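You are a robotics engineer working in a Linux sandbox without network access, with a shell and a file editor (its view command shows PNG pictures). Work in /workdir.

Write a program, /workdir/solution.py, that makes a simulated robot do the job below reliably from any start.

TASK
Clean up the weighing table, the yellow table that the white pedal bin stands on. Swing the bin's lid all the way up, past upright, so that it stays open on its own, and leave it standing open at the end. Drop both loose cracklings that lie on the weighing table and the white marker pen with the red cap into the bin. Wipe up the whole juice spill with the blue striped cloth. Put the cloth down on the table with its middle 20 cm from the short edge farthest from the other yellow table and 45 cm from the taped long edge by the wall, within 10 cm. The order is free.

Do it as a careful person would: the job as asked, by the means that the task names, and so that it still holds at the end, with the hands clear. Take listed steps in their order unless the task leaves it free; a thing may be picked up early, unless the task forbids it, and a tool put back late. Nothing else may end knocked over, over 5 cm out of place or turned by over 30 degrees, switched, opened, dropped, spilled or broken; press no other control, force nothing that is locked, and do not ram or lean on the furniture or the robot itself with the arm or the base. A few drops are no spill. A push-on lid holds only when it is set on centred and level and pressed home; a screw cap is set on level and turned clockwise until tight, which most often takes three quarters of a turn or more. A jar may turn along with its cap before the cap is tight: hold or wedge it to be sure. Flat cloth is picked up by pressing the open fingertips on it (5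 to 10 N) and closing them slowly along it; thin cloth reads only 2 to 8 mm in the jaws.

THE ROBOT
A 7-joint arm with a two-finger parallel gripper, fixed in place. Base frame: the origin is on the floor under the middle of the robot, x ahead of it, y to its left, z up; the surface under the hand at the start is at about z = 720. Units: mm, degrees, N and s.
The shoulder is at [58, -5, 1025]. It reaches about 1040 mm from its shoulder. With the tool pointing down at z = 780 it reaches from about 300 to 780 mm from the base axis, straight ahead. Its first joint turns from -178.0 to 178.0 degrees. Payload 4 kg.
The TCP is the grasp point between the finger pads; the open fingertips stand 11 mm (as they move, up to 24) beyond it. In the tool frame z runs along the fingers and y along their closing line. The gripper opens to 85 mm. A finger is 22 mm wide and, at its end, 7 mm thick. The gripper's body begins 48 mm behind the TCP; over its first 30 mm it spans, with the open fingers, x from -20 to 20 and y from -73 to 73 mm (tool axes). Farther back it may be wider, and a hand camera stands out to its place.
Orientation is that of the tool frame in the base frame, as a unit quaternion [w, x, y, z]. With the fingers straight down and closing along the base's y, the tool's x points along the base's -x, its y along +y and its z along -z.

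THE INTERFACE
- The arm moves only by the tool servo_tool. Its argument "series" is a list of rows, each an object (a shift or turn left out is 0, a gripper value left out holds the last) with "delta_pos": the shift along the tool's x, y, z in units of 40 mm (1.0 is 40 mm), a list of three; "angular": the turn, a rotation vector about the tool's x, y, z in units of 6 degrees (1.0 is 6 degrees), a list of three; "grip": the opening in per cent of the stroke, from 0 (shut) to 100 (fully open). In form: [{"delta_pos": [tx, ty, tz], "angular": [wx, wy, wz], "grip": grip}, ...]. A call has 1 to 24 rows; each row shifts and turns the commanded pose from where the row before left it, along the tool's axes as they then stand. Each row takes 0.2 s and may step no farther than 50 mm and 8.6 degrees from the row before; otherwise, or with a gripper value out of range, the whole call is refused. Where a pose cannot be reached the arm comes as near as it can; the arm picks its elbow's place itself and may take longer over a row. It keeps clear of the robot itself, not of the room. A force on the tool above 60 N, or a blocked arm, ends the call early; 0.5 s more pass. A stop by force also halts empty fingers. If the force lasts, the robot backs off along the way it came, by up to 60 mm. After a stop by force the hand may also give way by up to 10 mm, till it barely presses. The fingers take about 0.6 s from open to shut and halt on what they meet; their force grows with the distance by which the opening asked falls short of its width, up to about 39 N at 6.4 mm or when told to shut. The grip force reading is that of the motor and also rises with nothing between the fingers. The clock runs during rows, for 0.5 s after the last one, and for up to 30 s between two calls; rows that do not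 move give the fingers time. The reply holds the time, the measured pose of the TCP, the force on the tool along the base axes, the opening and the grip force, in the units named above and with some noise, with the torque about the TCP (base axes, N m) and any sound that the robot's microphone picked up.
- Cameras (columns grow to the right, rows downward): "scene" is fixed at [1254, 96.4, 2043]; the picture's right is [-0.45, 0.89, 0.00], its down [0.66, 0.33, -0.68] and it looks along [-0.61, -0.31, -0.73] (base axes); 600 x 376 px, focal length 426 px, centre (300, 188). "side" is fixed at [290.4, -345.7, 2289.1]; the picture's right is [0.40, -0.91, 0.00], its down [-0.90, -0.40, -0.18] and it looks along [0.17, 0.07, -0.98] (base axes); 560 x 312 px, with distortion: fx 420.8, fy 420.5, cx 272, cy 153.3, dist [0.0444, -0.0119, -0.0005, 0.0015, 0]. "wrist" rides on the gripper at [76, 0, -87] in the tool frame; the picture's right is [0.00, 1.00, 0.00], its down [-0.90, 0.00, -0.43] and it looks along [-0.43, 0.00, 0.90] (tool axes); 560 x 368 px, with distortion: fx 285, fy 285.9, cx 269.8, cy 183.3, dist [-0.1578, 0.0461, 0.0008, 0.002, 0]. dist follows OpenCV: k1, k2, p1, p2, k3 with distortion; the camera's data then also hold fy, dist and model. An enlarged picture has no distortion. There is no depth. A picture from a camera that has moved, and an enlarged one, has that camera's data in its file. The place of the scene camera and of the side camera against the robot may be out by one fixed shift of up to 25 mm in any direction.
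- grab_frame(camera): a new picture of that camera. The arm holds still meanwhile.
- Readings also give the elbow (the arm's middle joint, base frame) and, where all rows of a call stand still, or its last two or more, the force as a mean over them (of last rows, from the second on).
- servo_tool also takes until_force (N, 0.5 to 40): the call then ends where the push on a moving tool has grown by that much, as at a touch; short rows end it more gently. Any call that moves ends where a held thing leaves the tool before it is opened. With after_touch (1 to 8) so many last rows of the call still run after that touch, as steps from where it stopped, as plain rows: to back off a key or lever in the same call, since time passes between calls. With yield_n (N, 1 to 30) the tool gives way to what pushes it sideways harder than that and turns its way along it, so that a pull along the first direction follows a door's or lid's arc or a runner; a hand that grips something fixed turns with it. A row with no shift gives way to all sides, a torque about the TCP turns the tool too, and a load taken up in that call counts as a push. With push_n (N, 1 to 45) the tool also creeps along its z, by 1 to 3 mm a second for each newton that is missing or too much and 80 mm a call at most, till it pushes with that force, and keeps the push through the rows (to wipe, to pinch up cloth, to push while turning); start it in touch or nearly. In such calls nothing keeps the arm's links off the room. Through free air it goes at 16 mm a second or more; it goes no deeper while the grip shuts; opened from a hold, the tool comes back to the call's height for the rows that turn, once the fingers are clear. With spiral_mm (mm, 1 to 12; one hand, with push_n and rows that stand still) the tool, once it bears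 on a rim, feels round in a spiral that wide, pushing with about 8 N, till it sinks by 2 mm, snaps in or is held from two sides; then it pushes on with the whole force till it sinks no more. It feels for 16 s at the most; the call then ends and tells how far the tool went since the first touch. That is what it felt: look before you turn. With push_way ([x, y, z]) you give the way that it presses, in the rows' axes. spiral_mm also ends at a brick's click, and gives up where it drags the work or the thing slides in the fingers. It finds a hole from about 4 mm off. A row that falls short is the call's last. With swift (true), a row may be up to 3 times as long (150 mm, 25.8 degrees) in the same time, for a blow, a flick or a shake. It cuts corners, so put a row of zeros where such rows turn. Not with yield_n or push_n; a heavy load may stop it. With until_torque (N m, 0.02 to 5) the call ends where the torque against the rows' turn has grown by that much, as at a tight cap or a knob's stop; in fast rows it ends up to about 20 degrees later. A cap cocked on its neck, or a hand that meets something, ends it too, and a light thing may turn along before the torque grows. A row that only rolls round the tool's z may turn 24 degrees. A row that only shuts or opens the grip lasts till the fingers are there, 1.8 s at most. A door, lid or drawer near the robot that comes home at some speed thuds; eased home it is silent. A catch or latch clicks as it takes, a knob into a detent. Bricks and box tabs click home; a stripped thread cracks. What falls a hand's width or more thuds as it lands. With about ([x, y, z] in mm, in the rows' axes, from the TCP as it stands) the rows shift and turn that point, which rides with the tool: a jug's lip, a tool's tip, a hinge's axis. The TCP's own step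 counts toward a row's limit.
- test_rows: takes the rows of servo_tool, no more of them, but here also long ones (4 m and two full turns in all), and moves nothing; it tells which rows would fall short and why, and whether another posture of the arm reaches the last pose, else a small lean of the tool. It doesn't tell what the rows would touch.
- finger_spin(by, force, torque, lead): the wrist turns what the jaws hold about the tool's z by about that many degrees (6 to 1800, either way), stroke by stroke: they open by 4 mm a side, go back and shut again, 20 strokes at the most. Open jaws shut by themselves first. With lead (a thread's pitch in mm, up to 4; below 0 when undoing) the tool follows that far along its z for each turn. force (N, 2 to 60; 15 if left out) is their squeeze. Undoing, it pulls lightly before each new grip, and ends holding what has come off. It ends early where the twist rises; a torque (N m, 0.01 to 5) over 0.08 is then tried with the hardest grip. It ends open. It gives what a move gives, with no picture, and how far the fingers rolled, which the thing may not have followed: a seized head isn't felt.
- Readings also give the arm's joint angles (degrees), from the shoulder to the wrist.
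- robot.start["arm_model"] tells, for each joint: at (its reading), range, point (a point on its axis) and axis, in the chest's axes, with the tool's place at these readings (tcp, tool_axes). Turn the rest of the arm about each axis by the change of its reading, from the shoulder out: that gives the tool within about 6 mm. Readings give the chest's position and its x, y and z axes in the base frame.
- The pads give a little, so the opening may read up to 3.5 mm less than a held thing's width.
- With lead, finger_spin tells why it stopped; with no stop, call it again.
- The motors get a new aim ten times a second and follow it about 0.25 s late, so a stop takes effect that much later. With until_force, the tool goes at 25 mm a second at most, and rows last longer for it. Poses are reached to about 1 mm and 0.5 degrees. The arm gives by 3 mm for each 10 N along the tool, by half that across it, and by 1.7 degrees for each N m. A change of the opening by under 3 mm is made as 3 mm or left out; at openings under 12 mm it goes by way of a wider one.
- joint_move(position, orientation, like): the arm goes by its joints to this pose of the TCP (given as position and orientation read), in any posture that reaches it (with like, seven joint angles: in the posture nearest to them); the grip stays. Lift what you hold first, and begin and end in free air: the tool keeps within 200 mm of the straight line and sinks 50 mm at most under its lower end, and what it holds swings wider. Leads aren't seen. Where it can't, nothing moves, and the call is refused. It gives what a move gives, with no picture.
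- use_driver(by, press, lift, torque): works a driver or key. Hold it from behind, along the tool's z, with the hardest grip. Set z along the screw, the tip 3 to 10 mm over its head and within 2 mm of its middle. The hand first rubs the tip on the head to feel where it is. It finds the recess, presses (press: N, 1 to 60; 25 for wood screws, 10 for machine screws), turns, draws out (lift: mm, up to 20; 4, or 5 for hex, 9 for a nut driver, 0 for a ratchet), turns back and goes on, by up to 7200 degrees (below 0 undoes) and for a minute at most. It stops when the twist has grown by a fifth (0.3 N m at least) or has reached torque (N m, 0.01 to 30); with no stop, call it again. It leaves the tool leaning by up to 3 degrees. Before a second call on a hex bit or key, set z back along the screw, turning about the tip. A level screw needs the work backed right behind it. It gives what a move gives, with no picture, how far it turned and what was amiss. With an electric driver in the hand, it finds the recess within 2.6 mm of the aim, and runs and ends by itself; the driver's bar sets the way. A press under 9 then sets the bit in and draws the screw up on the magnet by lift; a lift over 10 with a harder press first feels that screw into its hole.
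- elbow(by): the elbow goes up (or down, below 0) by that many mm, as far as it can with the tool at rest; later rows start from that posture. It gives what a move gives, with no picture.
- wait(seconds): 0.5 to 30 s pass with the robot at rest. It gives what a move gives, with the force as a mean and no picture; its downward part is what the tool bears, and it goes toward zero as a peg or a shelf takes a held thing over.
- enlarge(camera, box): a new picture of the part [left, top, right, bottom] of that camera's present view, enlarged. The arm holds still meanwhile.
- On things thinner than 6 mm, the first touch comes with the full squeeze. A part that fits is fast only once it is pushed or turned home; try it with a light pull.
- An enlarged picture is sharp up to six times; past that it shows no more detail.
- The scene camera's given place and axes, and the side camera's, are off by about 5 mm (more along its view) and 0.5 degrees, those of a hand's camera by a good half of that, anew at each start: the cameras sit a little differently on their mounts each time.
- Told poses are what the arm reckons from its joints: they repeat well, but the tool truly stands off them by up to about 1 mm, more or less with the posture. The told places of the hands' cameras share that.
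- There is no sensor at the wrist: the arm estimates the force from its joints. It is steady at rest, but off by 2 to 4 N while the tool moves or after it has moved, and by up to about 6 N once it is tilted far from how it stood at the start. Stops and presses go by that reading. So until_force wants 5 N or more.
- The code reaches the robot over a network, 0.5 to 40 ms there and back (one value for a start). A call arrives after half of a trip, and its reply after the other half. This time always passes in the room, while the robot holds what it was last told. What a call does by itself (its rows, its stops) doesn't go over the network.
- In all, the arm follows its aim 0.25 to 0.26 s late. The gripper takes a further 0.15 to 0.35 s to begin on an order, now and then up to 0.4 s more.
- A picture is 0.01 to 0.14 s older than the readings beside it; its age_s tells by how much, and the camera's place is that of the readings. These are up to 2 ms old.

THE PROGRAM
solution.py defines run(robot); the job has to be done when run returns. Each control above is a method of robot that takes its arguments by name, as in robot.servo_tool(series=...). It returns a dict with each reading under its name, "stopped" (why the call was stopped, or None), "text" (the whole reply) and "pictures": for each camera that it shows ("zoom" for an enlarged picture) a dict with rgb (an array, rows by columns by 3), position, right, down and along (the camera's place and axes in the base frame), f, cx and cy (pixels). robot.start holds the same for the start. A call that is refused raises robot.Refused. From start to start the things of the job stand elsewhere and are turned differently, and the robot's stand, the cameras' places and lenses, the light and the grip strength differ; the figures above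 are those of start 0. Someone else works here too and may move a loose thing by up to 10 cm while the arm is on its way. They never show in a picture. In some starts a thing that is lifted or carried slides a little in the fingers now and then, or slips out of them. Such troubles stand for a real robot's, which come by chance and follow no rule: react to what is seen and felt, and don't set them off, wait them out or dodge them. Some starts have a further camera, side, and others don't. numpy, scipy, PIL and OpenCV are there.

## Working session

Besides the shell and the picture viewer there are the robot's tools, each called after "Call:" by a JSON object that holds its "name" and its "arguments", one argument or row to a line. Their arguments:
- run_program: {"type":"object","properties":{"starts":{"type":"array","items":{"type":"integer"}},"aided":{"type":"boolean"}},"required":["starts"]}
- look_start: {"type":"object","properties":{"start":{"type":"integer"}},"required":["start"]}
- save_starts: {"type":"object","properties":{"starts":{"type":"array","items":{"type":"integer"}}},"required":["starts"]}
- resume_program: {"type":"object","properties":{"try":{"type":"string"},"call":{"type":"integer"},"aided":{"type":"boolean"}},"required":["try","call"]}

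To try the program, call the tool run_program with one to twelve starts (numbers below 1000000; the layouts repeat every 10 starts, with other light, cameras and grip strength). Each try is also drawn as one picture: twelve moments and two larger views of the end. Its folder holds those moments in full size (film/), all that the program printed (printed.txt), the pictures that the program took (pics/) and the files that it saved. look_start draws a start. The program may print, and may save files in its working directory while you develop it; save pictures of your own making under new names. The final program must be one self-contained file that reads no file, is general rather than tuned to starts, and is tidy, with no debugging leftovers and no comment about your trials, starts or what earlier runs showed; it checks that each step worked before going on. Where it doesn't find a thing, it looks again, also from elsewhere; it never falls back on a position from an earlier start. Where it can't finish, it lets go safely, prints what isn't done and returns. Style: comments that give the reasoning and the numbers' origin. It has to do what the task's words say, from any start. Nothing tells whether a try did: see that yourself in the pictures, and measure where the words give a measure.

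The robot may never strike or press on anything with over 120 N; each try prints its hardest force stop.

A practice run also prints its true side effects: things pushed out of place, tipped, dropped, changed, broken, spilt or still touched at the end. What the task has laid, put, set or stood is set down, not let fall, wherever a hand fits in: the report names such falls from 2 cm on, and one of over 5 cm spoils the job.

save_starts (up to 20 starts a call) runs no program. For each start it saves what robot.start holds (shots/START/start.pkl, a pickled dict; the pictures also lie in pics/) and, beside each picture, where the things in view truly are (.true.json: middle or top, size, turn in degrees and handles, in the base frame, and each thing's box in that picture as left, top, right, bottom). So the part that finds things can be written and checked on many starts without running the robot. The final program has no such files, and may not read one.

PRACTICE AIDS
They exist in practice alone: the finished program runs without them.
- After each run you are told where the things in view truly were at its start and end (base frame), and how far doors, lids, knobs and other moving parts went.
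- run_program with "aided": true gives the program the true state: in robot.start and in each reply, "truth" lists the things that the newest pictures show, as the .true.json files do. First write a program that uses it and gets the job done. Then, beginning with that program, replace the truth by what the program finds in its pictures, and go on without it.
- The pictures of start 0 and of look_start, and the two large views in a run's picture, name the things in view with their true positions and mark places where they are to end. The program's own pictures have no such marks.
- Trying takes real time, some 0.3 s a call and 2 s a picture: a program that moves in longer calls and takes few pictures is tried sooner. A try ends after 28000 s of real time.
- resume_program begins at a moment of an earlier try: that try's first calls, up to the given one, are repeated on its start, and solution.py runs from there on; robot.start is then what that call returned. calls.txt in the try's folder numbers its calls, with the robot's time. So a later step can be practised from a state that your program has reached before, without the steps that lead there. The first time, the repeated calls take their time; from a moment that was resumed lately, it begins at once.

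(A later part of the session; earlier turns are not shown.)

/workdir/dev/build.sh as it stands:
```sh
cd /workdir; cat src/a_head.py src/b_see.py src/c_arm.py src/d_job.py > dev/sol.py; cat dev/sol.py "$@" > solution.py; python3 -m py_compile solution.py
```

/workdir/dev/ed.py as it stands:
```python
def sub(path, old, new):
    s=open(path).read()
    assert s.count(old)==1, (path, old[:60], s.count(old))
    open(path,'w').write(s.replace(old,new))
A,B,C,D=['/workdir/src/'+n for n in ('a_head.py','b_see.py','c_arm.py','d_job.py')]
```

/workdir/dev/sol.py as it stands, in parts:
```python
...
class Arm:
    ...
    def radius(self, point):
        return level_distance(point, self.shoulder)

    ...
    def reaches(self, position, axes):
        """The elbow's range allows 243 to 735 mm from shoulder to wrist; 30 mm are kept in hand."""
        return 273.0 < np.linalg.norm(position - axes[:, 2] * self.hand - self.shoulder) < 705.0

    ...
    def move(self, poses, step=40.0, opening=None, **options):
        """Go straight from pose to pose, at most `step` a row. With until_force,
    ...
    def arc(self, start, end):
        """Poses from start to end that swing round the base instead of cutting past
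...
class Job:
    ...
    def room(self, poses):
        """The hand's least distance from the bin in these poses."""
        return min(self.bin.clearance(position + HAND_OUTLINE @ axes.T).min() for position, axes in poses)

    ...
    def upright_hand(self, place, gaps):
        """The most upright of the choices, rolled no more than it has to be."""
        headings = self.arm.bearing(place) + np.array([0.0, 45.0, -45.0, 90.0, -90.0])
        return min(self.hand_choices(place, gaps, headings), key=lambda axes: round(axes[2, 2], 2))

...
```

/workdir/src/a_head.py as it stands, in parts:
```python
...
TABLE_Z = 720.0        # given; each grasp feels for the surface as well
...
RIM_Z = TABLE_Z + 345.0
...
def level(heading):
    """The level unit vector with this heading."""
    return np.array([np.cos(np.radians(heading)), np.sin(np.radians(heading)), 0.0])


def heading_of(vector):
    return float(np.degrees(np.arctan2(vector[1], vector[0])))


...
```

```bash
cd /workdir && sed -n 1,420p src/d_job.py
```

```text
# ---------------------------------------------------------------- the job

OVER_BIN = RIM_Z - TABLE_Z + 85.0  # a gap that clears the rim even if the pen swings down by half its length


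class Job:
    """The steps, and what has been found and done so far."""

    def __init__(self, robot):
        self.robot = robot
        self.arm = Arm(robot)
        self.survey_views = []
        self.table = self.bin = self.goal = self.puddle = None
        self.lid_open = False
        self.hints = {CRACKLING: [], MARKER: []}  # places that are worth a close look
        self.binned = {CRACKLING: 0, MARKER: 0}
        self.cloth_place = None
        self.cloth_hang = None  # how far it hangs below the fingers while it is held
        self.cloth_set_down = False
        self.wet = np.empty((0, 3))  # all the points where juice has been seen
        self.wipe_way = self.clutter = None
        self.clean_passes = 0

    def attempt(self, what, step, tries):
        """Do a step, and again from a free hand if it fails. Tell whether it was done."""
        for _ in range(tries):
            try:
                step()
                return True
            except (Failure, self.robot.Refused) as reason:
                print(f"{what}: {reason}")
                self.let_go()
        return False

    def let_go(self):
        """Set down whatever is in the hand and get clear of the table."""
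        arm = self.arm
        try:
            if self.table is not None and arm.opening > 1.5 and arm.reply["grasp_force"] > 5.0:
                place = at_height(arm.tips, TABLE_Z)
                if self.table.inset(place) < 10.0 or self.bin.clearance(place) < 120.0:
                    place = self.lift_place()
                self.travel(arm.pose_over(place, max(arm.tips[2] - TABLE_Z, 40.0)))
                self.travel(arm.pose_over(place, 40.0), step=20.0)
                arm.shift(-UP * 38.0, step=4.0, until_force=7.0)
                arm.grip(60.0)
            if arm.tips[2] < TABLE_Z + 100.0:
                arm.shift(UP * 100.0, step=20.0)
        except (Failure, self.robot.Refused) as reason:
            print(f"getting clear: {reason}")
        self.cloth_hang = None

    # -- moving and looking

    def room(self, poses):
        """The hand's least distance from the bin in these poses."""
        return min(self.bin.clearance(position + HAND_OUTLINE @ axes.T).min() for position, axes in poses)

    def travel(self, goal, **options):
        """Go to a pose: directly, else over the bin, else between it and the base."""
        arm = self.arm
        if arm.reply["grasp_force"] < 5.0:
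            arm.raise_elbow()
        start = (arm.position, arm.axes)
        over, inside = [], []
        for position, axes in (start, goal):
            bearing, height = arm.bearing(position), max(position[2], TABLE_Z + OVER_BIN + 25.0)
            over.append((arm.polar(bearing, min(arm.radius(position), 500.0), height), axes))
            inside.append((arm.polar(bearing, 330.0, max(position[2], TABLE_Z + 100.0)), tool_axes(bearing, 0.0)))
        routes = []
        for by_way_of in ([], over, inside):
            stops = [start, *by_way_of, goal]
            routes.append([pose for leg in zip(stops, stops[1:]) for pose in arm.arc(*leg)])
        arm.move(max(routes, key=lambda route: min(self.room(route), 35.0)), **options)

    def look_at(self, place):
        """A wide picture round a place on the table, from above the bin's height."""
        arm = self.arm
        radius = np.clip(arm.radius(place) - 60.0, 340.0, 500.0)
        # The camera is then 550 mm up and 45 mm farther out, and looks back by 25
        # degrees; the place is to show 12 degrees off its axis, away from the fingers.
        lean = max(13.0 + np.degrees(np.arctan2(arm.radius(place) - radius - 45.0, 550.0)), 0.0)
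        self.travel((arm.polar(arm.bearing(place), radius, TABLE_Z + 450.0), tool_axes(arm.bearing(place), lean)),
                    opening=STROKE)
        return arm.look()

    def places_to_search(self):
        """Places that cover the part of the table in reach, the nearest to the hand first."""
        table = self.table
        places = [table.point(along, across)
                  for along in np.linspace(table.ends[0] + 130.0, table.ends[1] - 130.0, 5)
                  for across in np.linspace(table.sides[0] + 110.0, table.sides[1] - 130.0, 3)]
        return sorted((place for place in places if self.arm.radius(place) < 900.0 and self.bin.clearance(place) > 0),
                      key=lambda place: level_distance(place, self.arm.position))

    # -- the survey

    def survey(self):
        """Find the table, the cloth's goal and the bin, and note where the loose things seem to be."""
        arm = self.arm
        fixed = [View(self.robot.grab_frame(camera=name)["pictures"][name])
                 for name in ("scene", "side") if name in self.robot.start["pictures"]]
        grid = Grid(arm.shoulder, 950.0, 10.0)
        cover = yellow_cover(fixed + [arm.look()] + self.survey_views, grid)
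        bearings = [60.0, 0.0, -60.0]
        if cover is not None:
            bearings = np.percentile([arm.bearing(point) for point in grid.points[cover]], [90, 55, 20])
        for bearing in sorted(bearings, key=lambda value: abs(value - arm.bearing(arm.position))):
            # Both poses are 200 mm above the bin: one sees the near side of the table, one the far side.
            for radius, z, lean in ((400.0, RIM_Z + 225.0, 15.0), (450.0, RIM_Z + 265.0, 40.0)):
                arm.square_up(arm.polar(bearing, radius, z), tool_axes(bearing, lean))
                self.survey_views.append(arm.look())
        views = self.survey_views
        self.table = Table(views + fixed)
        self.goal = self.table.cloth_goal(views + fixed)
        middle = spot_bin(views + fixed, self.table)
        if middle is None:
            raise Failure("the bin was not found")
        self.bin = Bin(middle, -level(arm.bearing(middle)))

        grid = Grid(self.table.point(self.table.ends.mean(), self.table.sides.mean()), 750.0, 2.0)
        for kind, hints in self.hints.items():
            sightings = [sighting for view in views for sighting in find_things(kind, view, grid, self.table)]
            for sighting in sorted(sightings, key=lambda sighting: -sighting.score):
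                if all(level_distance(sighting.place, hint) > kind.width for hint in hints):
                    hints.append(sighting.place)
        cloths = [cloth for view in views if (cloth := find_cloth(view, grid, self.table)) is not None]
        if cloths:
            self.cloth_place = grid.points[max(cloths, key=np.sum)].mean(axis=0)
        puddle = find_puddle(views, grid, self.table)
        if puddle is not None:
            self.wet = grid.points[puddle]
            self.puddle = self.wet.mean(axis=0)

    def calibrate(self):
        """Measure how far the hand camera is off its stated place.

        The error turns with the hand, so between two looks half a turn apart the
        puddle, which nobody can move, seems to shift by twice the error.
        """
        if self.puddle is None:
            self.locate_puddle()
        grid = Grid(self.puddle, 120.0, 0.75)
        places = []
        for roll in (90.0, -90.0):
            self.travel(self.arm.pose_over(self.puddle, 130.0, roll), opening=STROKE)
            puddle = find_puddle([self.arm.look()], grid, self.table)
            if puddle is None:
                raise Failure("the puddle did not show from close by")
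            places.append(grid.points[puddle].mean(axis=0))
        error = (places[1] - places[0]) / 2
        if np.linalg.norm(error) > 12.0:
            raise Failure("the two looks at the puddle disagree")
        self.arm.camera_error += self.arm.axes.T @ error

    # -- the lid

    def measure_bin(self):
        """Find the lid's middle and its tab from above."""
        arm, middle = self.arm, self.bin.middle
        views = []
        # The lid's outline is true only from straight above; the second look is
        # from nearer the robot, which shifts the background behind the tab.
        for back, lean in ((105.0, 33.0), (190.0, 40.0)):
            bearing = arm.bearing(middle)
            self.travel((arm.polar(bearing, arm.radius(middle) - back, HINGE_Z + 205.0), tool_axes(bearing, lean)),
                        opening=STROKE)
            views.append(arm.look())
        middle = fit_lid(views[0], middle)
        front = None if middle is None else find_tab(views, middle)
        if front is None:
            self.survey_views = []
            self.survey()
            raise Failure("the lid or its tab did not show from above")
        self.bin = Bin(middle, front)

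    def lid_pose(self, angle, radius, below):
        """The shut fingertips' upper corner `radius` from the hinge and `below` the lid's underside.

        The fingers point 42 degrees forward at first, as more would fold the arm
        up, and rise with the lid so that the wrist stays in reach.
        """
        to_tab, outward = self.bin.lid_axes(angle)
        corner = self.bin.hinge + to_tab * radius - outward * below
        bearing = self.arm.bearing(corner)
        heading = bearing + np.clip(wrapped(heading_of(-self.bin.front) - bearing), -15.0, 15.0)
        axes = tool_axes(heading, 42.0 + 0.28 * max(angle, 0.0))
        return corner - axes @ [11.0, 0.0, tip_reach(0.0)], axes

    def open_lid(self):
        """Hook the shut fingertips under the tab and take it round the hinge."""
        arm = self.arm
        self.measure_bin()
        edge = 2 * BIN_RADIUS
        position, axes = self.lid_pose(0.0, edge + 70.0, 28.0)
        arm.square_up(position + UP * 150.0, axes)
        arm.move([(position, axes)], step=25.0, opening=0.0)
        if not self.bin.tab_in_place(arm.look()):
            arm.shift(UP * 150.0)
            raise Failure("the tab is no longer where it was seen")
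        # The corner stays 8 mm off the bin's wall until it is above the rim, then
        # goes in under the lid. The lid is top-heavy from about 85 degrees and
        # settles by itself; pushing it against its stop would rock the bin.
        touched = arm.move([self.lid_pose(0.0, edge + 8.0, 28.0)], step=5.0, until_force=7.0)
        if touched:
            arm.move([(position, axes), (position + UP * 150.0, axes)])
            raise Failure("the fingers met something in front of the tab")
        angles = np.r_[np.arange(0.0, 84.0, 3.5), np.linspace(84.0, LID_STOP - 1.5, 7)]
        arm.move([self.lid_pose(angle, np.interp(angle, [4.0, 25.0], [edge + 8.0, edge - 5.0]), 0.0)
                  for angle in angles], step=17.0)
        arm.wait(1.0)
        self.check_lid()

    def check_lid(self):
        """Stand back and see that the lid stays open without the hand."""
        arm, middle = self.arm, self.bin.middle
        pose = (arm.polar(arm.bearing(middle), arm.radius(middle) - 170.0, RIM_Z + 220.0),
                tool_axes(arm.bearing(middle), 52.0))
        if self.room([(arm.position, arm.axes)]) < 35.0:
            arm.move([pose], step=25.0)
        else:
            self.travel(pose)
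        arm.wait(1.0)
        self.lid_open = self.bin.stands_open(arm.look())
        if not self.lid_open:
            raise Failure("the lid does not stand open")

    # -- the cracklings and the marker

    def hand_choices(self, place, gaps, headings):
        """Tool axes with which the hand can come straight down on a place, clear of
        the bin, its camera towards one of these headings.

        Where it has to lean, it may do so about its closing line, which keeps the
        fingertips level, or straight from the base, or towards the bin.
        """
        arm, choices = self.arm, []
        bearing = arm.bearing(place)
        for heading in headings:
            if abs(wrapped(heading - bearing)) > 135.0:  # the last joint's range, with a margin
                continue
            for towards in (heading, bearing, heading_of(self.bin.middle - place)):
                for lean in LEANS:
                    axes = tool_axes(towards, lean, towards - heading)
                    poses = [(tcp_over(place, axes, 0.0, gap), axes) for gap in gaps]
                    if all(arm.reaches(*pose) for pose in poses) and self.room(poses) > 10.0:
                        choices.append(axes)
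                        break
        if not choices:
            raise OutOfReach("the hand cannot get at the place")
        return choices

    def upright_hand(self, place, gaps):
        """The most upright of the choices, rolled no more than it has to be."""
        headings = self.arm.bearing(place) + np.array([0.0, 45.0, -45.0, 90.0, -90.0])
        return min(self.hand_choices(place, gaps, headings), key=lambda axes: round(axes[2, 2], 2))

    def look_closely(self, kind, place):
        """The thing of this kind nearest to a place, as far off as someone may have
        moved it: the picture, the thing's long axis and the points that it covers."""
        try:
            axes = self.upright_hand(place, [150.0])
        except OutOfReach:
            return None
        self.travel((tcp_over(place, axes, 0.0, 150.0), axes), opening=STROKE)
        view = self.arm.look()
        for sighting in sorted(find_things(kind, view, Grid(place, 210.0, 1.0), self.table),
                               key=lambda sighting: level_distance(sighting.place, place)):
            if kind is MARKER:
                return view, sighting.axis, marker_outline(sighting)
            outline = crackling_outline(view, sighting.place)
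            widths = [np.ptp(outline @ level(heading)) for heading in range(0, 180, 15)]
            if min(widths) > CRACKLING.width - 11.0 and max(widths) < CRACKLING.width + 12.0:
                return view, None, outline
        return None

    def search(self, kind):
        """Look closely where such a thing was last seen, or else all over the table."""
        hints, places = self.hints[kind], self.places_to_search()
        while hints or places:
            if hints:
                place = hints.pop(0)
                found = self.look_closely(kind, place)
                if found and level_distance(found[2].mean(axis=0), place) > 40.0:  # too oblique to measure
                    found = self.look_closely(kind, found[2].mean(axis=0))
                if found:
                    return found
            else:
                place = places.pop(0)
                seen = find_things(kind, self.look_at(place), Grid(place, 330.0, 1.5), self.table)
                hints.extend(sighting.place for sighting in seen[:3])
        return None

    def plan_grasp(self, kind, view, axis, outline):
        """The tool axes and the place for the fingers that leave them the most room
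        from the table's rim and from other things, and give the surest hold."""
        middle = outline.mean(axis=0)
        grid = Grid(middle, 90.0, 1.0)
        top = view.from_above(grid)
        if kind is MARKER:
            headings, slides = heading_of(axis) + np.array([0.0, 180.0]), (0.0, -12.0, 12.0, -24.0, 24.0)
        else:
            headings, slides = heading_of(self.table.across) + np.arange(0.0, 360.0, 6.0), (0.0, -3.0, 3.0)
        own = grid.distance_to(grid.mask_of(outline)) < 6.0
        # The wooden border is flat and harmless, but on the robot's side it has a raised rim.
        flat_border = ((self.table.inset(grid.points) < TABLE_BORDER) & ~top.red & (top.r < 0.8 * top.light)
                       & (grid.points @ self.table.across > self.table.sides[0] + TABLE_BORDER))
        taken = grid.opened(top.shown & ~top.yellow & ~own & ~flat_border, 5.0)
        free = grid.distance_to(taken) - 2.0 * np.minimum(grid.distance_to(~taken), 8.0)
        pads = np.array([[x, side * (kind.opening / 2 + y), 0.0]
                         for x in (-11.0, 0.0, 11.0) for y in (-2.0, 8.0) for side in (-1, 1)])

        def merit(choice):
            axes, offset = choice
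            room = np.minimum(grid.sample(free, middle + offset + pads @ axes.T), 7.0)
            # A pad that ends high above the table misses the thing's widest part,
            # and a crackling gripped from corner to corner rolls out.
            pad_height = 11.0 * abs(axes[2, 0]) + kind.opening * abs(axes[2, 1])
            width = np.mean([np.ptp(outline @ level(heading_of(axes[:, 1]) + skew)) for skew in (-10.0, 0.0, 10.0)])
            facing_out = axes[:, 0] @ level(self.arm.bearing(middle))
            return (room.min() + room.mean() - pad_height - 1.5 * width + 0.5 * facing_out
                    - 0.2 * np.linalg.norm(offset))

        axes, offset = max(((axes, level(heading_of(axes[:, 0])) * slide)
                            for axes in self.hand_choices(middle, [0.0, 60.0], headings) for slide in slides),
                           key=merit)
        return axes, middle + offset

    def pick(self, kind, view, axis, outline):
        arm = self.arm
        axes, place = self.plan_grasp(kind, view, axis, outline)
        self.hints[kind].insert(0, place)
        self.travel((tcp_over(place, axes, 0.0, 70.0), axes))
        arm.move([(tcp_over(place, axes, kind.opening, kind.height + 8.0), axes)], step=15.0, opening=kind.opening)
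        # A last look, in case someone has moved it meanwhile.
        grid = Grid(place, 80.0, 1.0)
        top = arm.look().from_above(grid, TABLE_Z + kind.height / 2)
        own = grid.mask_of(outline) & top.shown
        if (own & top.yellow).sum() > 0.6 * own.sum():
            raise Failure("it is no longer where it was seen")
        arm.touch_down(kind.height + 18.0)
        # The cloth and the pouches are 3 mm thick; more means that a finger sits on something.
        surface = arm.position[2] - tcp_over(place, axes, arm.opening, 0.0)[2]
        if surface > 6.0:
            raise Failure("a finger came down on top of something")
        # The tips reach farther as they close. They are to end right on the bare
        # table, but clear of a cloth or pouch, which they might nip.
        around = (level_distance(grid.points, place) < kind.opening) & top.shown & ~own
        bare = (around & top.warm).sum() > 0.6 * around.sum()
        arm.move([(tcp_over(place, axes, kind.width - 3.0, 0.0 if bare else surface + 0.3), axes)])
        arm.grip(kind.width + 4.0)
        if not arm.squeeze():
            arm.grip(kind.opening)
            raise Failure("the fingers did not close on it")
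        arm.shift(UP * 45.0, step=12.0)
        self.require_hold()

    def require_hold(self):
        """A thing that has shifted in the fingers is gripped afresh."""
        if not self.arm.squeeze():
            raise Failure("it slipped out of the fingers")

    def lift_place(self):
        """Where to rise beside the bin: far from the edges, so that a thing that
        slips from up there stays on the table."""
        ring = [self.bin.middle + level(angle) * (BIN_RADIUS + 140.0) for angle in range(0, 360, 10)]
        limit = max(580.0, min(self.arm.radius(place) for place in ring))
        return max((place for place in ring if self.arm.radius(place) <= limit), key=self.table.inset)

    def carry_to_bin(self):
        """Carry low over the table, rise only beside the bin, and go over its mouth."""
        arm, beside = self.arm, self.lift_place()
        for place, gap in ((beside, 50.0), (beside, OVER_BIN), (self.bin.middle, OVER_BIN)):
            self.travel(arm.pose_over(place, gap), step=28.0)
            self.require_hold()

    def one_more_in_bin(self, kind):
        self.travel(self.arm.pose_over(self.bin.middle, OVER_BIN), opening=STROKE)
        return count_in_bin(kind, self.arm.look(), self.bin.middle) > self.binned[kind]

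    def drop_in(self, kind):
        arm = self.arm
        if not self.bin.mouth_is_dark(arm.look()):
            raise Failure("the bin's open mouth is not under the hand")
        above = (arm.position, arm.axes)
        arm.shift(UP * (RIM_Z - 10.0 - arm.tips[2]), step=25.0)
        arm.grip(65.0, step=20.0)
        heard = "thud" in arm.reply["text"]
        arm.move([above], opening=STROKE)
        if not heard and not self.one_more_in_bin(kind):
            raise Failure("it was neither heard to land nor seen in the bin")

    def bin_one(self, kind):
        """Get one more thing of this kind into the bin."""
        hints = self.hints[kind]
        if hints and self.bin.clearance(hints[0]) < 30.0 and self.one_more_in_bin(kind):
            hints.pop(0)  # it slipped out of the fingers over the mouth
        elif found := self.search(kind):
            self.pick(kind, *found)
            try:
                self.carry_to_bin()
                self.drop_in(kind)
            finally:
                hints[0] = at_height(self.arm.tips, TABLE_Z)
            hints.pop(0)
        elif not self.one_more_in_bin(kind):
            raise Failure("it was found neither on the table nor in the bin")
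        self.binned[kind] += 1

    def bin_all(self):
        """A thing that fails waits its turn again: another may have been in the fingers' way."""
        waiting = [CRACKLING] * CRACKLING.count + [MARKER] * MARKER.count
        for _ in range(14):
            if not waiting:
                return
            kind = waiting.pop(0)
            if not self.attempt(kind.name, lambda: self.bin_one(kind), 1):
                waiting.append(kind)
```

```bash
cd /workdir && sed -n 421,900p src/d_job.py
```

```text
    # -- the cloth and the juice

    def locate_puddle(self):
        """Look for the puddle; return the picture that shows it."""
        for place in ([] if self.puddle is None else [self.puddle]) + self.places_to_search():
            view, grid = self.look_at(place), Grid(place, 400.0, 2.0)
            puddle = find_puddle([view], grid, self.table)
            if puddle is not None:
                self.puddle = grid.points[puddle].mean(axis=0)
                # What was seen of it before counts too, as the cloth may have been moved over a part.
                self.wet = np.vstack([self.wet[level_distance(self.wet, self.puddle) < 100.0], grid.points[puddle]])
                return view
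        raise Failure("the juice was not found")

    def locate_cloth(self):
        """Look for the cloth until it lies in the middle of the view; return a grid and its cells."""
        places = ([] if self.cloth_place is None else [self.cloth_place]) + self.places_to_search()
        for _ in range(len(places) + 2):
            if not places:
                break
            place = places.pop(0)
            grid = Grid(place, 400.0, 2.0)
            cloth = find_cloth(self.look_at(place), grid, self.table)
            if cloth is not None:
                self.cloth_place = grid.points[cloth].mean(axis=0)
                if level_distance(self.cloth_place, place) < 60.0:
                    return grid, cloth
                places.insert(0, self.cloth_place)
        raise Failure("the cloth was not found")

    def pinch_cloth(self, grid, cloth):
        """Pinch the cloth by its middle, from where it hangs shortest; return that spot."""
        arm = self.arm
        # Beyond 650 mm the hand could not press straight down.
        merit = grid.distance_to(~cloth) - 0.2 * level_distance(grid.points, self.cloth_place)
        merit = np.minimum(merit, np.maximum(merit - 2.0 * (arm.radius(grid.points) - 650.0), 50.0))
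        spot = grid.points[cloth][np.argmax(merit[cloth])]
        axes = self.upright_hand(spot, [0.0, 100.0])
        self.travel((tcp_over(spot, axes, STROKE, 100.0), axes))
        top = arm.look().from_above(grid)
        now, before = cloth_mask(top, grid) & (self.table.inset(grid.points) > 0), cloth & top.shown
        if (now & before).sum() < 0.65 * (now | before).sum():
            raise Failure("the cloth is no longer where it was seen")
        arm.move([(tcp_over(spot, axes, STROKE, 25.0), axes)], step=20.0)
        arm.touch_down(35.0)
        self.cloth_set_down = False
        arm.grip(0.0, step=5.0, push_n=7.0)
        self.require_cloth()
        return spot

    def take_cloth(self):
        arm = self.arm
        grid, cloth = self.locate_cloth()
        spot = self.pinch_cloth(grid, cloth)
        # Lying open, it will hang as far as its farthest corner; of a heap that is not known.
        lies_open = grid.area(cloth) > 0.75 * CLOTH_SIDE ** 2
        hang = level_distance(grid.points[cloth], spot).max() if lies_open else CLOTH_SIDE
        arm.move([arm.pose_over(spot, hang)], step=18.0)
        self.require_cloth()
        self.cloth_hang = hang

    def require_cloth(self):
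        self.cloth_place = at_height(self.arm.tips, TABLE_Z)
        if self.arm.opening < 1.5:
            raise Failure("the cloth is not in the fingers")

    def plan_wipe(self):
        """Choose the way in which to work across the puddle.

        The cloth would catch a pouch and carry it off. Trailed behind the fingers
        it reaches 200 mm back and 100 mm to either side, but only 25 mm ahead.
        """
        view = self.locate_puddle()
        grid = Grid(self.puddle, 400.0, 2.0)
        clutter = find_clutter([view], grid, self.table)
        clutter |= find_clutter(self.survey_views, grid, self.table) & ~view.from_above(grid).shown
        self.clutter = grid.points[clutter]
        cost = 30.0 * np.exp(-grid.distance_to(clutter) / 12.0) + (self.table.inset(grid.points) < 0)

        def swept_cost(way):
            side = np.cross(UP, way)
            ahead, beside = grid.points @ way, grid.points @ side
            return cost[(ahead > (self.wet @ way).min() - 200.0) & (ahead < (self.wet @ way).max() + 35.0)
                        & (beside > (self.wet @ side).min() - 100.0) & (beside < (self.wet @ side).max() + 100.0)].sum()

        self.wipe_way = min((level(heading) for heading in range(0, 360, 5)), key=swept_cost)

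    def wipe_once(self):
        """Lay the cloth down trailing, press it to and fro across the wet place
        while advancing, and lift it off backwards."""
        arm, way = self.arm, self.wipe_way
        side = np.cross(UP, way)
        ahead, beside = (self.wet - self.puddle) @ way, (self.wet - self.puddle) @ side
        # The cloth begins behind the leading finger, so the strokes go on 12 mm
        # past the juice, but end 40 mm short of anything that lies there.
        in_lane = np.abs((self.clutter - self.puddle) @ side) < np.abs(beside).max() + 100.0
        obstacles = (self.clutter[in_lane] - self.puddle) @ way
        last = np.clip(obstacles[obstacles > 0].min(initial=np.inf) - 40.0, ahead.max() - 5.0, ahead.max() + 12.0)
        # The fingertips press a strip 22 mm wide, so strokes 16 mm apart overlap.
        lines = np.linspace(ahead.min(), last, int((last - ahead.min()) / 16.0) + 2)
        corners = [self.puddle + way * line + side * end for i, line in enumerate(lines)
                   for end in (beside.min(), beside.max())[::(-1) ** i]]
        behind = self.puddle + way * (ahead.min() - 145.0)
        lean = max((arm.least_lean(corner, 0.0) for corner in corners), key=abs)
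        roll = (arm.bearing(self.puddle) - heading_of(side) + 90.0) % 180.0 - 90.0  # the jaws close along the way
        axes = tool_axes(arm.bearing(self.puddle), lean, roll)

        def pose(place, gap):
            return tcp_over(place, axes, 0.0, gap), axes

        self.travel(pose(behind, self.cloth_hang), step=22.0)
        arm.move([pose(behind, 150.0), pose(self.puddle + way * ahead.min(), 18.0)], step=20.0)
        arm.touch_down(28.0)
        gap = arm.position[2] - pose(self.puddle, 0.0)[0][2]
        arm.move([pose(corner, gap) for corner in corners], step=17.0, push_n=7.0)
        arm.move([pose(corners[-1] - way * 45.0, 55.0), pose(behind, self.cloth_hang)], step=20.0)
        self.require_cloth()

    def juice_left(self):
        """The points of juice that show round the wiped place, with the cloth held aside."""
        grid = Grid(self.puddle, level_distance(self.wet, self.puddle).max() + 45.0, 0.7)
        region = ((grid.distance_to(grid.mask_of(self.wet)) < 45.0)
                  & (grid.distance_to(grid.mask_of(self.clutter)) > 25.0)
                  & (self.table.inset(grid.points) > TABLE_BORDER))
        return grid.points[find_wet(self.arm.look_enlarged(grid.points[region]), grid) & region]

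    def wipe(self):
        """Wipe until no juice shows, and once more for the film that is too thin to see."""
        if self.wipe_way is None:
            self.plan_wipe()
        self.take_cloth()
        for _ in range(7):
            self.wipe_once()
            left = self.juice_left()
            self.wet = np.vstack([self.wet, left])
            self.clean_passes = 0 if len(left) else self.clean_passes + 1
            if self.clean_passes == 2:
                return
        raise Failure("juice still shows on the table")

    def set_cloth_down(self, place):
        arm = self.arm
        arm.move([arm.pose_over(place, 30.0)], step=15.0)
        arm.shift(-UP * 22.0, step=4.0, until_force=7.0)
        self.require_cloth()
        arm.grip(70.0, step=12.0)
        self.cloth_hang, self.cloth_set_down = None, True
        arm.shift(UP * 150.0, step=15.0)

    def put_cloth_down(self):
        """Lower the hanging cloth straight onto the goal, so that it heaps up round
        the fingers. If it sinks to one side, take hold of the heap and move it over."""
        arm = self.arm
        if self.goal is None:
            raise Failure("the other yellow table was not seen, so the cloth's place is unknown")
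        if self.cloth_hang is None and not self.cloth_set_down:
            self.take_cloth()
        if self.cloth_hang is not None:
            self.travel(arm.pose_over(self.goal, self.cloth_hang), step=22.0)
            self.set_cloth_down(self.goal)
        for _ in range(4):
            grid, cloth = self.locate_cloth()
            miss = self.goal - self.cloth_place
            if np.linalg.norm(miss) < GOAL_TOLERANCE:
                return
            spot = self.pinch_cloth(grid, cloth)
            arm.move([arm.pose_over(spot, 40.0)], step=15.0)
            self.set_cloth_down(spot + miss + unit(miss) * 20.0)  # its folds draw out before it follows
        raise Failure("the cloth does not come to lie in its place")

    def do(self):
        """Do what can be done, and return what is left undone."""
        if not self.attempt("survey", self.survey, 2):
            return ["the whole job, as the table or the bin was not found"]
        self.attempt("hand camera", self.calibrate, 2)
        if self.attempt("lid", self.open_lid, 3):
            self.bin_all()
        undone = [f"{kind.count - count} {kind.name} not in the bin"
                  for kind, count in self.binned.items() if count < kind.count]
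        if not self.attempt("wiping", self.wipe, 6):
            undone.append("the juice is not wiped up")
        placed = self.attempt("cloth", self.put_cloth_down, 4)
        if not self.attempt("lid", self.check_lid, 1):
            undone.append("the lid does not stand open")
        if not (placed and self.attempt("cloth", self.put_cloth_down, 2)):
            undone.append("the cloth is not in its place")
        return undone


def run(robot):
    undone = Job(robot).do()
    print("Not done: " + "; ".join(undone) if undone else "Done.")
```

```bash
cd /workdir && cat > /tmp/e1.py <<'EOF'
exec(open('dev/ed.py').read())
sub(D,'''OVER_BIN = RIM_Z - TABLE_Z + 85.0  # a gap that clears the rim even if the pen swings down by half its length
''','''OVER_BIN = RIM_Z - TABLE_Z + 85.0  # a gap that clears the rim even if the pen swings down by half its length
REACH = 900.0  # from the shoulder; beyond it the hand would lean too far to grasp things off the table
''')
sub(D,'''        """Go to a pose: directly, else over the bin, else between it and the base."""''',
'''        """Go to a pose: directly, else by a curve away from the bin, else over the
        bin, else between it and the base."""''')
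sub(D,'''        over, inside = [], []
        for position, axes in (start, goal):''','''        direct = arm.arc(start, goal)
        position, axes = direct[(len(direct) - 1) // 2]
        aside = position + level(heading_of(position - self.bin.middle)) * 70.0
        curve, over, inside = [(aside, axes)] if arm.reaches(aside, axes) else [], [], []
        for position, axes in (start, goal):''')
sub(D,'''        for by_way_of in ([], over, inside):''','''        for by_way_of in ([], curve, over, inside):''')
sub(D,'''        arm.move(max(routes, key=lambda route: min(self.room(route), 35.0)), **options)''',
'''        enough = min(self.room([start, goal]) - 3.0, 35.0)
        arm.move(max(routes, key=lambda route: min(self.room(route), max(enough, 20.0))), **options)''')
sub(D,"if self.arm.radius(place) < 900.0 and","if self.arm.radius(place) < REACH and")
sub(D,'''        try:
            axes = self.upright_hand(place, [150.0])
        except OutOfReach:
            return None
''','''        if self.arm.radius(place) > REACH:
            return None
        try:
            axes = self.upright_hand(place, [150.0])
        except OutOfReach:
            return None
''')
EOF
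python3 /tmp/e1.py && sh dev/build.sh dev/trace.py && ls runs | tail -12
```

```text
014_start30
014_start31
014_start35
014_start39
015_start23
015_start24
015_start26
015_start28
015_start32
015_start35
015_start37
015_start39
```

Call:
{"name": "run_program", "arguments": {
  "starts": [40,41,42,43,44,45,46,47,48,49]
}}

```text
start 40: the program ran to its end; ended at 310 s after 155 calls; force stops 0; side effects: none; picture: runs/016_start40/film.png
truly, at the start (base frame, mm): pedal bin lid middle [599.0, -469.0, 1083.0], turned to -0.0 degrees (shut 0.0, open 94.0); pork crackling middle [391.0, 116.0, 727.0], turned -168.0 degrees; pedal bin middle [600.0, -470.0, 892.0], turned -135.0 degrees; pork crackling middle [374.0, 5.0, 726.0], turned -81.0 degrees; marker pen middle [440.0, 170.0, 729.0], turned -180.0 degrees; dish cloth middle [699.0, -49.0, 721.0], its own corners [[875.0, -185.0, 721.0], [835.0, 116.0, 721.0], [533.0, 81.0, 721.0], [573.0, -219.0, 721.0]], 100% lying open; weighing table top [730.0, -300.0, 720.0], turned 90.0 degrees
truly, at the end (base frame, mm): pedal bin lid middle [705.0, -575.0, 1194.0], turned to 94.0 degrees (shut 0.0, open 94.0); pork crackling middle [622.0, -540.0, 751.0], turned 69.0 degrees; pedal bin middle [600.0, -470.0, 892.0], turned -135.0 degrees; pork crackling middle [507.0, -499.0, 750.0], turned -5.0 degrees; marker pen middle [614.0, -470.0, 752.0], turned 135.0 degrees; dish cloth middle [580.0, 53.0, 733.0], its own corners [[600.0, 67.0, 724.0], [652.0, 106.0, 724.0], [519.0, 130.0, 721.0], [545.0, 45.0, 721.0]], 24% lying open; weighing table top [730.0, -300.0, 720.0], turned 90.0 degrees
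truly, parts that move: pedal bin lid turns from 0 (shut) to 94 (open) degrees: -0 at the start, -0 to 94 on the way, 94 at the end; pedal turns from 0 (shut) to 6 (open) degrees: -0 at the start, -0 to -0 on the way, -0 at the end
crackling: stopped in row 16: the held thing left the tool; the commanded pose is now the measured one
Done.

start 41: the program ran to its end; ended at 296 s after 149 calls; force stops 0; side effects: none; picture: runs/016_start41/film.png
truly, at the start (base frame, mm): pedal bin lid middle [549.0, -519.0, 1083.0], turned to -0.0 degrees (shut 0.0, open 94.0); pork crackling middle [335.0, 42.0, 727.0], turned 73.0 degrees; pedal bin middle [550.0, -520.0, 892.0], turned -135.0 degrees; pork crackling middle [335.0, -190.0, 726.0], turned -45.0 degrees; marker pen middle [390.0, 120.0, 729.0], turned -180.0 degrees; dish cloth middle [649.0, -99.0, 721.0], its own corners [[825.0, -235.0, 721.0], [785.0, 66.0, 721.0], [483.0, 31.0, 721.0], [523.0, -269.0, 721.0]], 100% lying open; weighing table top [680.0, -350.0, 720.0], turned 90.0 degrees
truly, at the end (base frame, mm): pedal bin lid middle [655.0, -625.0, 1194.0], turned to 94.0 degrees (shut 0.0, open 94.0); pork crackling middle [624.0, -467.0, 751.0], turned -54.0 degrees; pedal bin middle [550.0, -520.0, 892.0], turned -135.0 degrees; pork crackling middle [647.0, -489.0, 749.0], turned -28.0 degrees; marker pen middle [542.0, -535.0, 752.0], turned 133.0 degrees; dish cloth middle [522.0, -2.0, 734.0], its own corners [[552.0, 3.0, 722.0], [600.0, 40.0, 727.0], [488.0, 18.0, 725.0], [486.0, -22.0, 721.0]], 22% lying open; weighing table top [680.0, -350.0, 720.0], turned 90.0 degrees
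truly, parts that move: pedal bin lid turns from 0 (shut) to 94 (open) degrees: -0 at the start, -0 to 94 on the way, 94 at the end; pedal turns from 0 (shut) to 6 (open) degrees: -0 at the start, -0 to -0 on the way, -0 at the end
marker: it is no longer where it was seen
Done.

start 42: the program ran to its end; ended at 263 s after 136 calls; force stops 0; side effects: flat pouch was pushed out of place; picture: runs/016_start42/film.png
truly, at the start (base frame, mm): pedal bin lid middle [549.0, -469.0, 1083.0], turned to -0.0 degrees (shut 0.0, open 94.0); pork crackling middle [306.0, 132.0, 727.0], turned 3.0 degrees; pedal bin middle [550.0, -470.0, 892.0], turned -135.0 degrees; pork crackling middle [390.0, -109.0, 726.0], turned -170.0 degrees; marker pen middle [390.0, 170.0, 729.0], turned -180.0 degrees; dish cloth middle [649.0, -49.0, 721.0], its own corners [[825.0, -185.0, 721.0], [785.0, 116.0, 721.0], [483.0, 81.0, 721.0], [523.0, -219.0, 721.0]], 100% lying open; weighing table top [680.0, -300.0, 720.0], turned 90.0 degrees
truly, at the end (base frame, mm): pedal bin lid middle [655.0, -575.0, 1194.0], turned to 94.0 degrees (shut 0.0, open 94.0); pork crackling middle [490.0, -547.0, 751.0], turned 16.0 degrees; pedal bin middle [550.0, -470.0, 892.0], turned -135.0 degrees; pork crackling middle [501.0, -483.0, 750.0], turned 31.0 degrees; marker pen middle [558.0, -471.0, 753.0], turned 135.0 degrees; dish cloth middle [381.0, 174.0, 737.0], its own corners [[366.0, 121.0, 748.0], [471.0, 193.0, 721.0], [364.0, 239.0, 721.0], [323.0, 166.0, 721.0]], 22% lying open; weighing table top [680.0, -300.0, 720.0], turned 90.0 degrees
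truly, parts that move: pedal bin lid turns from 0 (shut) to 94 (open) degrees: -0 at the start, -0 to 94 on the way, 94 at the end; pedal turns from 0 (shut) to 6 (open) degrees: -0 at the start, -0 to -0 on the way, -0 at the end
marker: it is no longer where it was seen
cloth: the other yellow table was not seen, so the cloth's place is unknown
cloth: the other yellow table was not seen, so the cloth's place is unknown
cloth: the other yellow table was not seen, so the cloth's place is unknown
cloth: the other yellow table was not seen, so the cloth's place is unknown
Not done: the cloth is not in its place

start 43: the program ran to its end; ended at 289 s after 142 calls; force stops 0; side effects: none; picture: runs/016_start43/film.png
truly, at the start (base frame, mm): pedal bin lid middle [21.0, -685.0, 1083.0], turned to -0.0 degrees (shut 0.0, open 94.0); pork crackling middle [346.0, -46.0, 727.0], turned -20.0 degrees; pedal bin middle [21.0, -686.0, 892.0], turned -180.0 degrees; pork crackling middle [150.0, -229.0, 726.0], turned 61.0 degrees; marker pen middle [361.0, -120.0, 729.0], turned 135.0 degrees; dish cloth middle [389.0, -458.0, 721.0], its own corners [[417.0, -678.0, 721.0], [602.0, -438.0, 721.0], [364.0, -249.0, 721.0], [180.0, -489.0, 721.0]], 100% lying open; weighing table top [233.0, -658.0, 720.0], turned 45.0 degrees
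truly, at the end (base frame, mm): pedal bin lid middle [21.0, -834.0, 1194.0], turned to 94.0 degrees (shut 0.0, open 94.0); pork crackling middle [94.0, -751.0, 751.0], turned -129.0 degrees; pedal bin middle [21.0, -686.0, 892.0], turned 180.0 degrees; pork crackling middle [20.0, -693.0, 750.0], turned -104.0 degrees; marker pen middle [57.0, -724.0, 752.0], turned 60.0 degrees; dish cloth middle [368.0, -307.0, 733.0], its own corners [[355.0, -327.0, 723.0], [445.0, -320.0, 721.0], [319.0, -227.0, 724.0], [336.0, -308.0, 721.0]], 21% lying open; weighing table top [233.0, -658.0, 720.0], turned 45.0 degrees
truly, parts that move: pedal bin lid turns from 0 (shut) to 94 (open) degrees: -0 at the start, -0 to 94 on the way, 94 at the end; pedal turns from 0 (shut) to 6 (open) degrees: -0 at the start, -0 to -0 on the way, -0 at the end
Done.

start 44: the program ran to its end; ended at 288 s after 142 calls; force stops 0; side effects: none; picture: runs/016_start44/film.png
truly, at the start (base frame, mm): pedal bin lid middle [549.0, -469.0, 1083.0], turned to -0.0 degrees (shut 0.0, open 94.0); pork crackling middle [377.0, 231.0, 727.0], turned -80.0 degrees; pedal bin middle [550.0, -470.0, 892.0], turned -135.0 degrees; pork crackling middle [306.0, -204.0, 726.0], turned 89.0 degrees; marker pen middle [390.0, 170.0, 729.0], turned -180.0 degrees; dish cloth middle [649.0, -49.0, 721.0], its own corners [[825.0, -185.0, 721.0], [785.0, 116.0, 721.0], [483.0, 81.0, 721.0], [523.0, -219.0, 721.0]], 100% lying open; weighing table top [680.0, -300.0, 720.0], turned 90.0 degrees
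truly, at the end (base frame, mm): pedal bin lid middle [655.0, -575.0, 1194.0], turned to 94.0 degrees (shut 0.0, open 94.0); pork crackling middle [482.0, -443.0, 751.0], turned 91.0 degrees; pedal bin middle [550.0, -470.0, 892.0], turned -135.0 degrees; pork crackling middle [514.0, -484.0, 750.0], turned -12.0 degrees; marker pen middle [559.0, -477.0, 753.0], turned 137.0 degrees; dish cloth middle [523.0, 36.0, 734.0], its own corners [[576.0, 25.0, 721.0], [577.0, 85.0, 721.0], [407.0, 82.0, 728.0], [485.0, 11.0, 721.0]], 24% lying open; weighing table top [680.0, -300.0, 720.0], turned 90.0 degrees
truly, parts that move: pedal bin lid turns from 0 (shut) to 94 (open) degrees: -0 at the start, -0 to 94 on the way, 94 at the end; pedal turns from 0 (shut) to 6 (open) degrees: -0 at the start, -0 to -0 on the way, -0 at the end
Done.

start 45: the program ran to its end; ended at 594 s after 405 calls; force stops 0; side effects: none; picture: runs/016_start45/film.png
truly, at the start (base frame, mm): pedal bin lid middle [499.0, -469.0, 1083.0], turned to -0.0 degrees (shut 0.0, open 94.0); pork crackling middle [304.0, 79.0, 727.0], turned 3.0 degrees; pedal bin middle [500.0, -470.0, 892.0], turned -135.0 degrees; pork crackling middle [276.0, -207.0, 726.0], turned -88.0 degrees; marker pen middle [340.0, 170.0, 729.0], turned -180.0 degrees; dish cloth middle [599.0, -49.0, 721.0], its own corners [[775.0, -185.0, 721.0], [735.0, 116.0, 721.0], [433.0, 81.0, 721.0], [473.0, -219.0, 721.0]], 100% lying open; weighing table top [630.0, -300.0, 720.0], turned 90.0 degrees
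truly, at the end (base frame, mm): pedal bin lid middle [605.0, -575.0, 1194.0], turned to 94.0 degrees (shut 0.0, open 94.0); pork crackling middle [502.0, -560.0, 751.0], turned 178.0 degrees; pedal bin middle [500.0, -470.0, 892.0], turned -135.0 degrees; pork crackling middle [415.0, -516.0, 750.0], turned 18.0 degrees; marker pen middle [505.0, -471.0, 753.0], turned 133.0 degrees; dish cloth middle [485.0, 52.0, 734.0], its own corners [[516.0, 67.0, 721.0], [550.0, 79.0, 723.0], [453.0, 112.0, 726.0], [457.0, 26.0, 721.0]], 17% lying open; weighing table top [630.0, -300.0, 720.0], turned 90.0 degrees
truly, parts that move: pedal bin lid turns from 0 (shut) to 94 (open) degrees: -0 at the start, -0 to 94 on the way, 94 at the end; pedal turns from 0 (shut) to 6 (open) degrees: -0 at the start, -0 to -0 on the way, -0 at the end; kitchen scale tare button slides from 0 (shut) to 2 (open) mm: -0 at the start, -0 to -0 on the way, -0 at the end; kitchen scale power button slides from 0 (shut) to 2 (open) mm: -0 at the start, -0 to -0 on the way, -0 at the end
crackling: stopped in row 11: the held thing left the tool; the commanded pose is now the measured one
crackling: it was found neither on the table nor in the bin
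crackling: it was found neither on the table nor in the bin
crackling: it was found neither on the table nor in the bin
crackling: it was found neither on the table nor in the bin
crackling: it was found neither on the table nor in the bin
crackling: it was found neither on the table nor in the bin
crackling: it was found neither on the table nor in the bin
crackling: it was found neither on the table nor in the bin
crackling: it was found neither on the table nor in the bin
crackling: it was found neither on the table nor in the bin
crackling: it was found neither on the table nor in the bin
Not done: 1 crackling not in the bin

start 46: the program ran to its end; ended at 282 s after 141 calls; force stops 0; side effects: none; picture: runs/016_start46/film.png
truly, at the start (base frame, mm): pedal bin lid middle [21.0, -685.0, 1083.0], turned to -0.0 degrees (shut 0.0, open 94.0); pork crackling middle [316.0, -232.0, 727.0], turned -167.0 degrees; pedal bin middle [21.0, -686.0, 892.0], turned -180.0 degrees; pork crackling middle [140.0, -211.0, 726.0], turned -53.0 degrees; marker pen middle [361.0, -120.0, 729.0], turned 135.0 degrees; dish cloth middle [389.0, -458.0, 721.0], its own corners [[417.0, -678.0, 721.0], [602.0, -438.0, 721.0], [364.0, -249.0, 721.0], [180.0, -489.0, 721.0]], 100% lying open; weighing table top [233.0, -658.0, 720.0], turned 45.0 degrees
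truly, at the end (base frame, mm): pedal bin lid middle [21.0, -834.0, 1194.0], turned to 94.0 degrees (shut 0.0, open 94.0); pork crackling middle [-12.0, -720.0, 751.0], turned 160.0 degrees; pedal bin middle [21.0, -686.0, 892.0], turned -180.0 degrees; pork crackling middle [-61.0, -676.0, 750.0], turned -109.0 degrees; marker pen middle [23.0, -691.0, 753.0], turned 85.0 degrees; dish cloth middle [353.0, -310.0, 734.0], its own corners [[405.0, -339.0, 721.0], [403.0, -329.0, 722.0], [381.0, -259.0, 721.0], [319.0, -298.0, 721.0]], 17% lying open; weighing table top [233.0, -658.0, 720.0], turned 45.0 degrees
truly, parts that move: pedal bin lid turns from 0 (shut) to 94 (open) degrees: -0 at the start, -0 to 94 on the way, 94 at the end; pedal turns from 0 (shut) to 6 (open) degrees: -0 at the start, -0 to -0 on the way, -0 at the end
Done.

start 47: the program ran to its end; ended at 283 s after 143 calls; force stops 0; side effects: none; picture: runs/016_start47/film.png
truly, at the start (base frame, mm): pedal bin lid middle [499.0, -469.0, 1083.0], turned to -0.0 degrees (shut 0.0, open 94.0); pork crackling middle [353.0, 233.0, 727.0], turned -46.0 degrees; pedal bin middle [500.0, -470.0, 892.0], turned -135.0 degrees; pork crackling middle [275.0, -283.0, 726.0], turned -110.0 degrees; marker pen middle [340.0, 170.0, 729.0], turned -180.0 degrees; dish cloth middle [599.0, -49.0, 721.0], its own corners [[775.0, -185.0, 721.0], [735.0, 116.0, 721.0], [433.0, 81.0, 721.0], [473.0, -219.0, 721.0]], 100% lying open; weighing table top [630.0, -300.0, 720.0], turned 90.0 degrees
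truly, at the end (base frame, mm): pedal bin lid middle [605.0, -575.0, 1194.0], turned to 94.0 degrees (shut 0.0, open 94.0); pork crackling middle [594.0, -473.0, 751.0], turned -163.0 degrees; pedal bin middle [500.0, -470.0, 892.0], turned -135.0 degrees; pork crackling middle [596.0, -503.0, 749.0], turned -108.0 degrees; marker pen middle [459.0, -531.0, 754.0], turned -50.0 degrees; dish cloth middle [485.0, 41.0, 732.0], its own corners [[448.0, -15.0, 729.0], [573.0, 114.0, 725.0], [421.0, 76.0, 723.0], [449.0, 38.0, 722.0]], 22% lying open; weighing table top [630.0, -300.0, 720.0], turned 90.0 degrees
truly, parts that move: pedal bin lid turns from 0 (shut) to 94 (open) degrees: -0 at the start, -0 to 94 on the way, 94 at the end; pedal turns from 0 (shut) to 6 (open) degrees: -0 at the start, -0 to -0 on the way, -0 at the end
Done.

start 48: the program ran to its end; ended at 282 s after 166 calls; force stops 0; side effects: bin was pushed out of place; flat pouch was pushed out of place; flat pouch was pushed out of place; bin lid was not taken as far as it goes; picture: runs/016_start48/film.png
truly, at the start (base frame, mm): pedal bin lid middle [549.0, -469.0, 1083.0], turned to -0.0 degrees (shut 0.0, open 94.0); pork crackling middle [470.0, 224.0, 727.0], turned -79.0 degrees; pedal bin middle [550.0, -470.0, 892.0], turned -135.0 degrees; pork crackling middle [416.0, 81.0, 726.0], turned -70.0 degrees; marker pen middle [390.0, 170.0, 729.0], turned -180.0 degrees; dish cloth middle [649.0, -49.0, 721.0], its own corners [[825.0, -185.0, 721.0], [785.0, 116.0, 721.0], [483.0, 81.0, 721.0], [523.0, -219.0, 721.0]], 100% lying open; weighing table top [680.0, -300.0, 720.0], turned 90.0 degrees
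truly, at the end (base frame, mm): pedal bin lid middle [733.0, -454.0, 1083.0], turned to -0.0 degrees (shut 0.0, open 94.0); pork crackling middle [470.0, 224.0, 727.0], turned -79.0 degrees; pedal bin middle [734.0, -455.0, 892.0], turned -165.0 degrees; pork crackling middle [379.0, 142.0, 726.0], turned -46.0 degrees; marker pen middle [390.0, 184.0, 728.0], turned -167.0 degrees; dish cloth middle [350.0, -278.0, 738.0], its own corners [[342.0, -258.0, 729.0], [450.0, -261.0, 721.0], [354.0, -220.0, 752.0], [270.0, -290.0, 734.0]], 17% lying open; weighing table top [680.0, -300.0, 720.0], turned 90.0 degrees
truly, parts that move: pedal bin lid turns from 0 (shut) to 94 (open) degrees: -0 at the start, -0 to -0 on the way, -0 at the end; pedal turns from 0 (shut) to 6 (open) degrees: -0 at the start, -0 to -0 on the way, -0 at the end
hand camera: the arm fell short of its aim
hand camera: the arm fell short of its aim
lid: the tab is no longer where it was seen
lid: the lid or its tab did not show from above
lid: the tab is no longer where it was seen
cloth: the cloth is no longer where it was seen
cloth: the cloth is no longer where it was seen
cloth: the cloth was not found
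cloth: the cloth is no longer where it was seen
lid: the lid does not stand open
Not done: 2 crackling not in the bin; 1 marker not in the bin; the lid does not stand open; the cloth is not in its place

start 49: the program ran to its end; ended at 293 s after 142 calls; force stops 0; side effects: none; picture: runs/016_start49/film.png
truly, at the start (base frame, mm): pedal bin lid middle [499.0, -469.0, 1083.0], turned to -0.0 degrees (shut 0.0, open 94.0); pork crackling middle [285.0, -117.0, 727.0], turned 162.0 degrees; pedal bin middle [500.0, -470.0, 892.0], turned -135.0 degrees; pork crackling middle [275.0, -186.0, 726.0], turned 142.0 degrees; marker pen middle [340.0, 170.0, 729.0], turned -180.0 degrees; dish cloth middle [599.0, -49.0, 721.0], its own corners [[775.0, -185.0, 721.0], [735.0, 116.0, 721.0], [433.0, 81.0, 721.0], [473.0, -219.0, 721.0]], 100% lying open; weighing table top [630.0, -300.0, 720.0], turned 90.0 degrees
truly, at the end (base frame, mm): pedal bin lid middle [605.0, -575.0, 1194.0], turned to 94.0 degrees (shut 0.0, open 94.0); pork crackling middle [470.0, -465.0, 751.0], turned -166.0 degrees; pedal bin middle [500.0, -470.0, 892.0], turned -135.0 degrees; pork crackling middle [572.0, -541.0, 750.0], turned -18.0 degrees; marker pen middle [505.0, -421.0, 754.0], turned 110.0 degrees; dish cloth middle [481.0, 28.0, 733.0], its own corners [[510.0, 27.0, 724.0], [552.0, 90.0, 727.0], [450.0, 154.0, 731.0], [425.0, -1.0, 721.0]], 24% lying open; weighing table top [630.0, -300.0, 720.0], turned 90.0 degrees
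truly, parts that move: pedal bin lid turns from 0 (shut) to 94 (open) degrees: -0 at the start, -0 to 94 on the way, 94 at the end; pedal turns from 0 (shut) to 6 (open) degrees: -0 at the start, -0 to -0 on the way, -0 at the end
Done.
```

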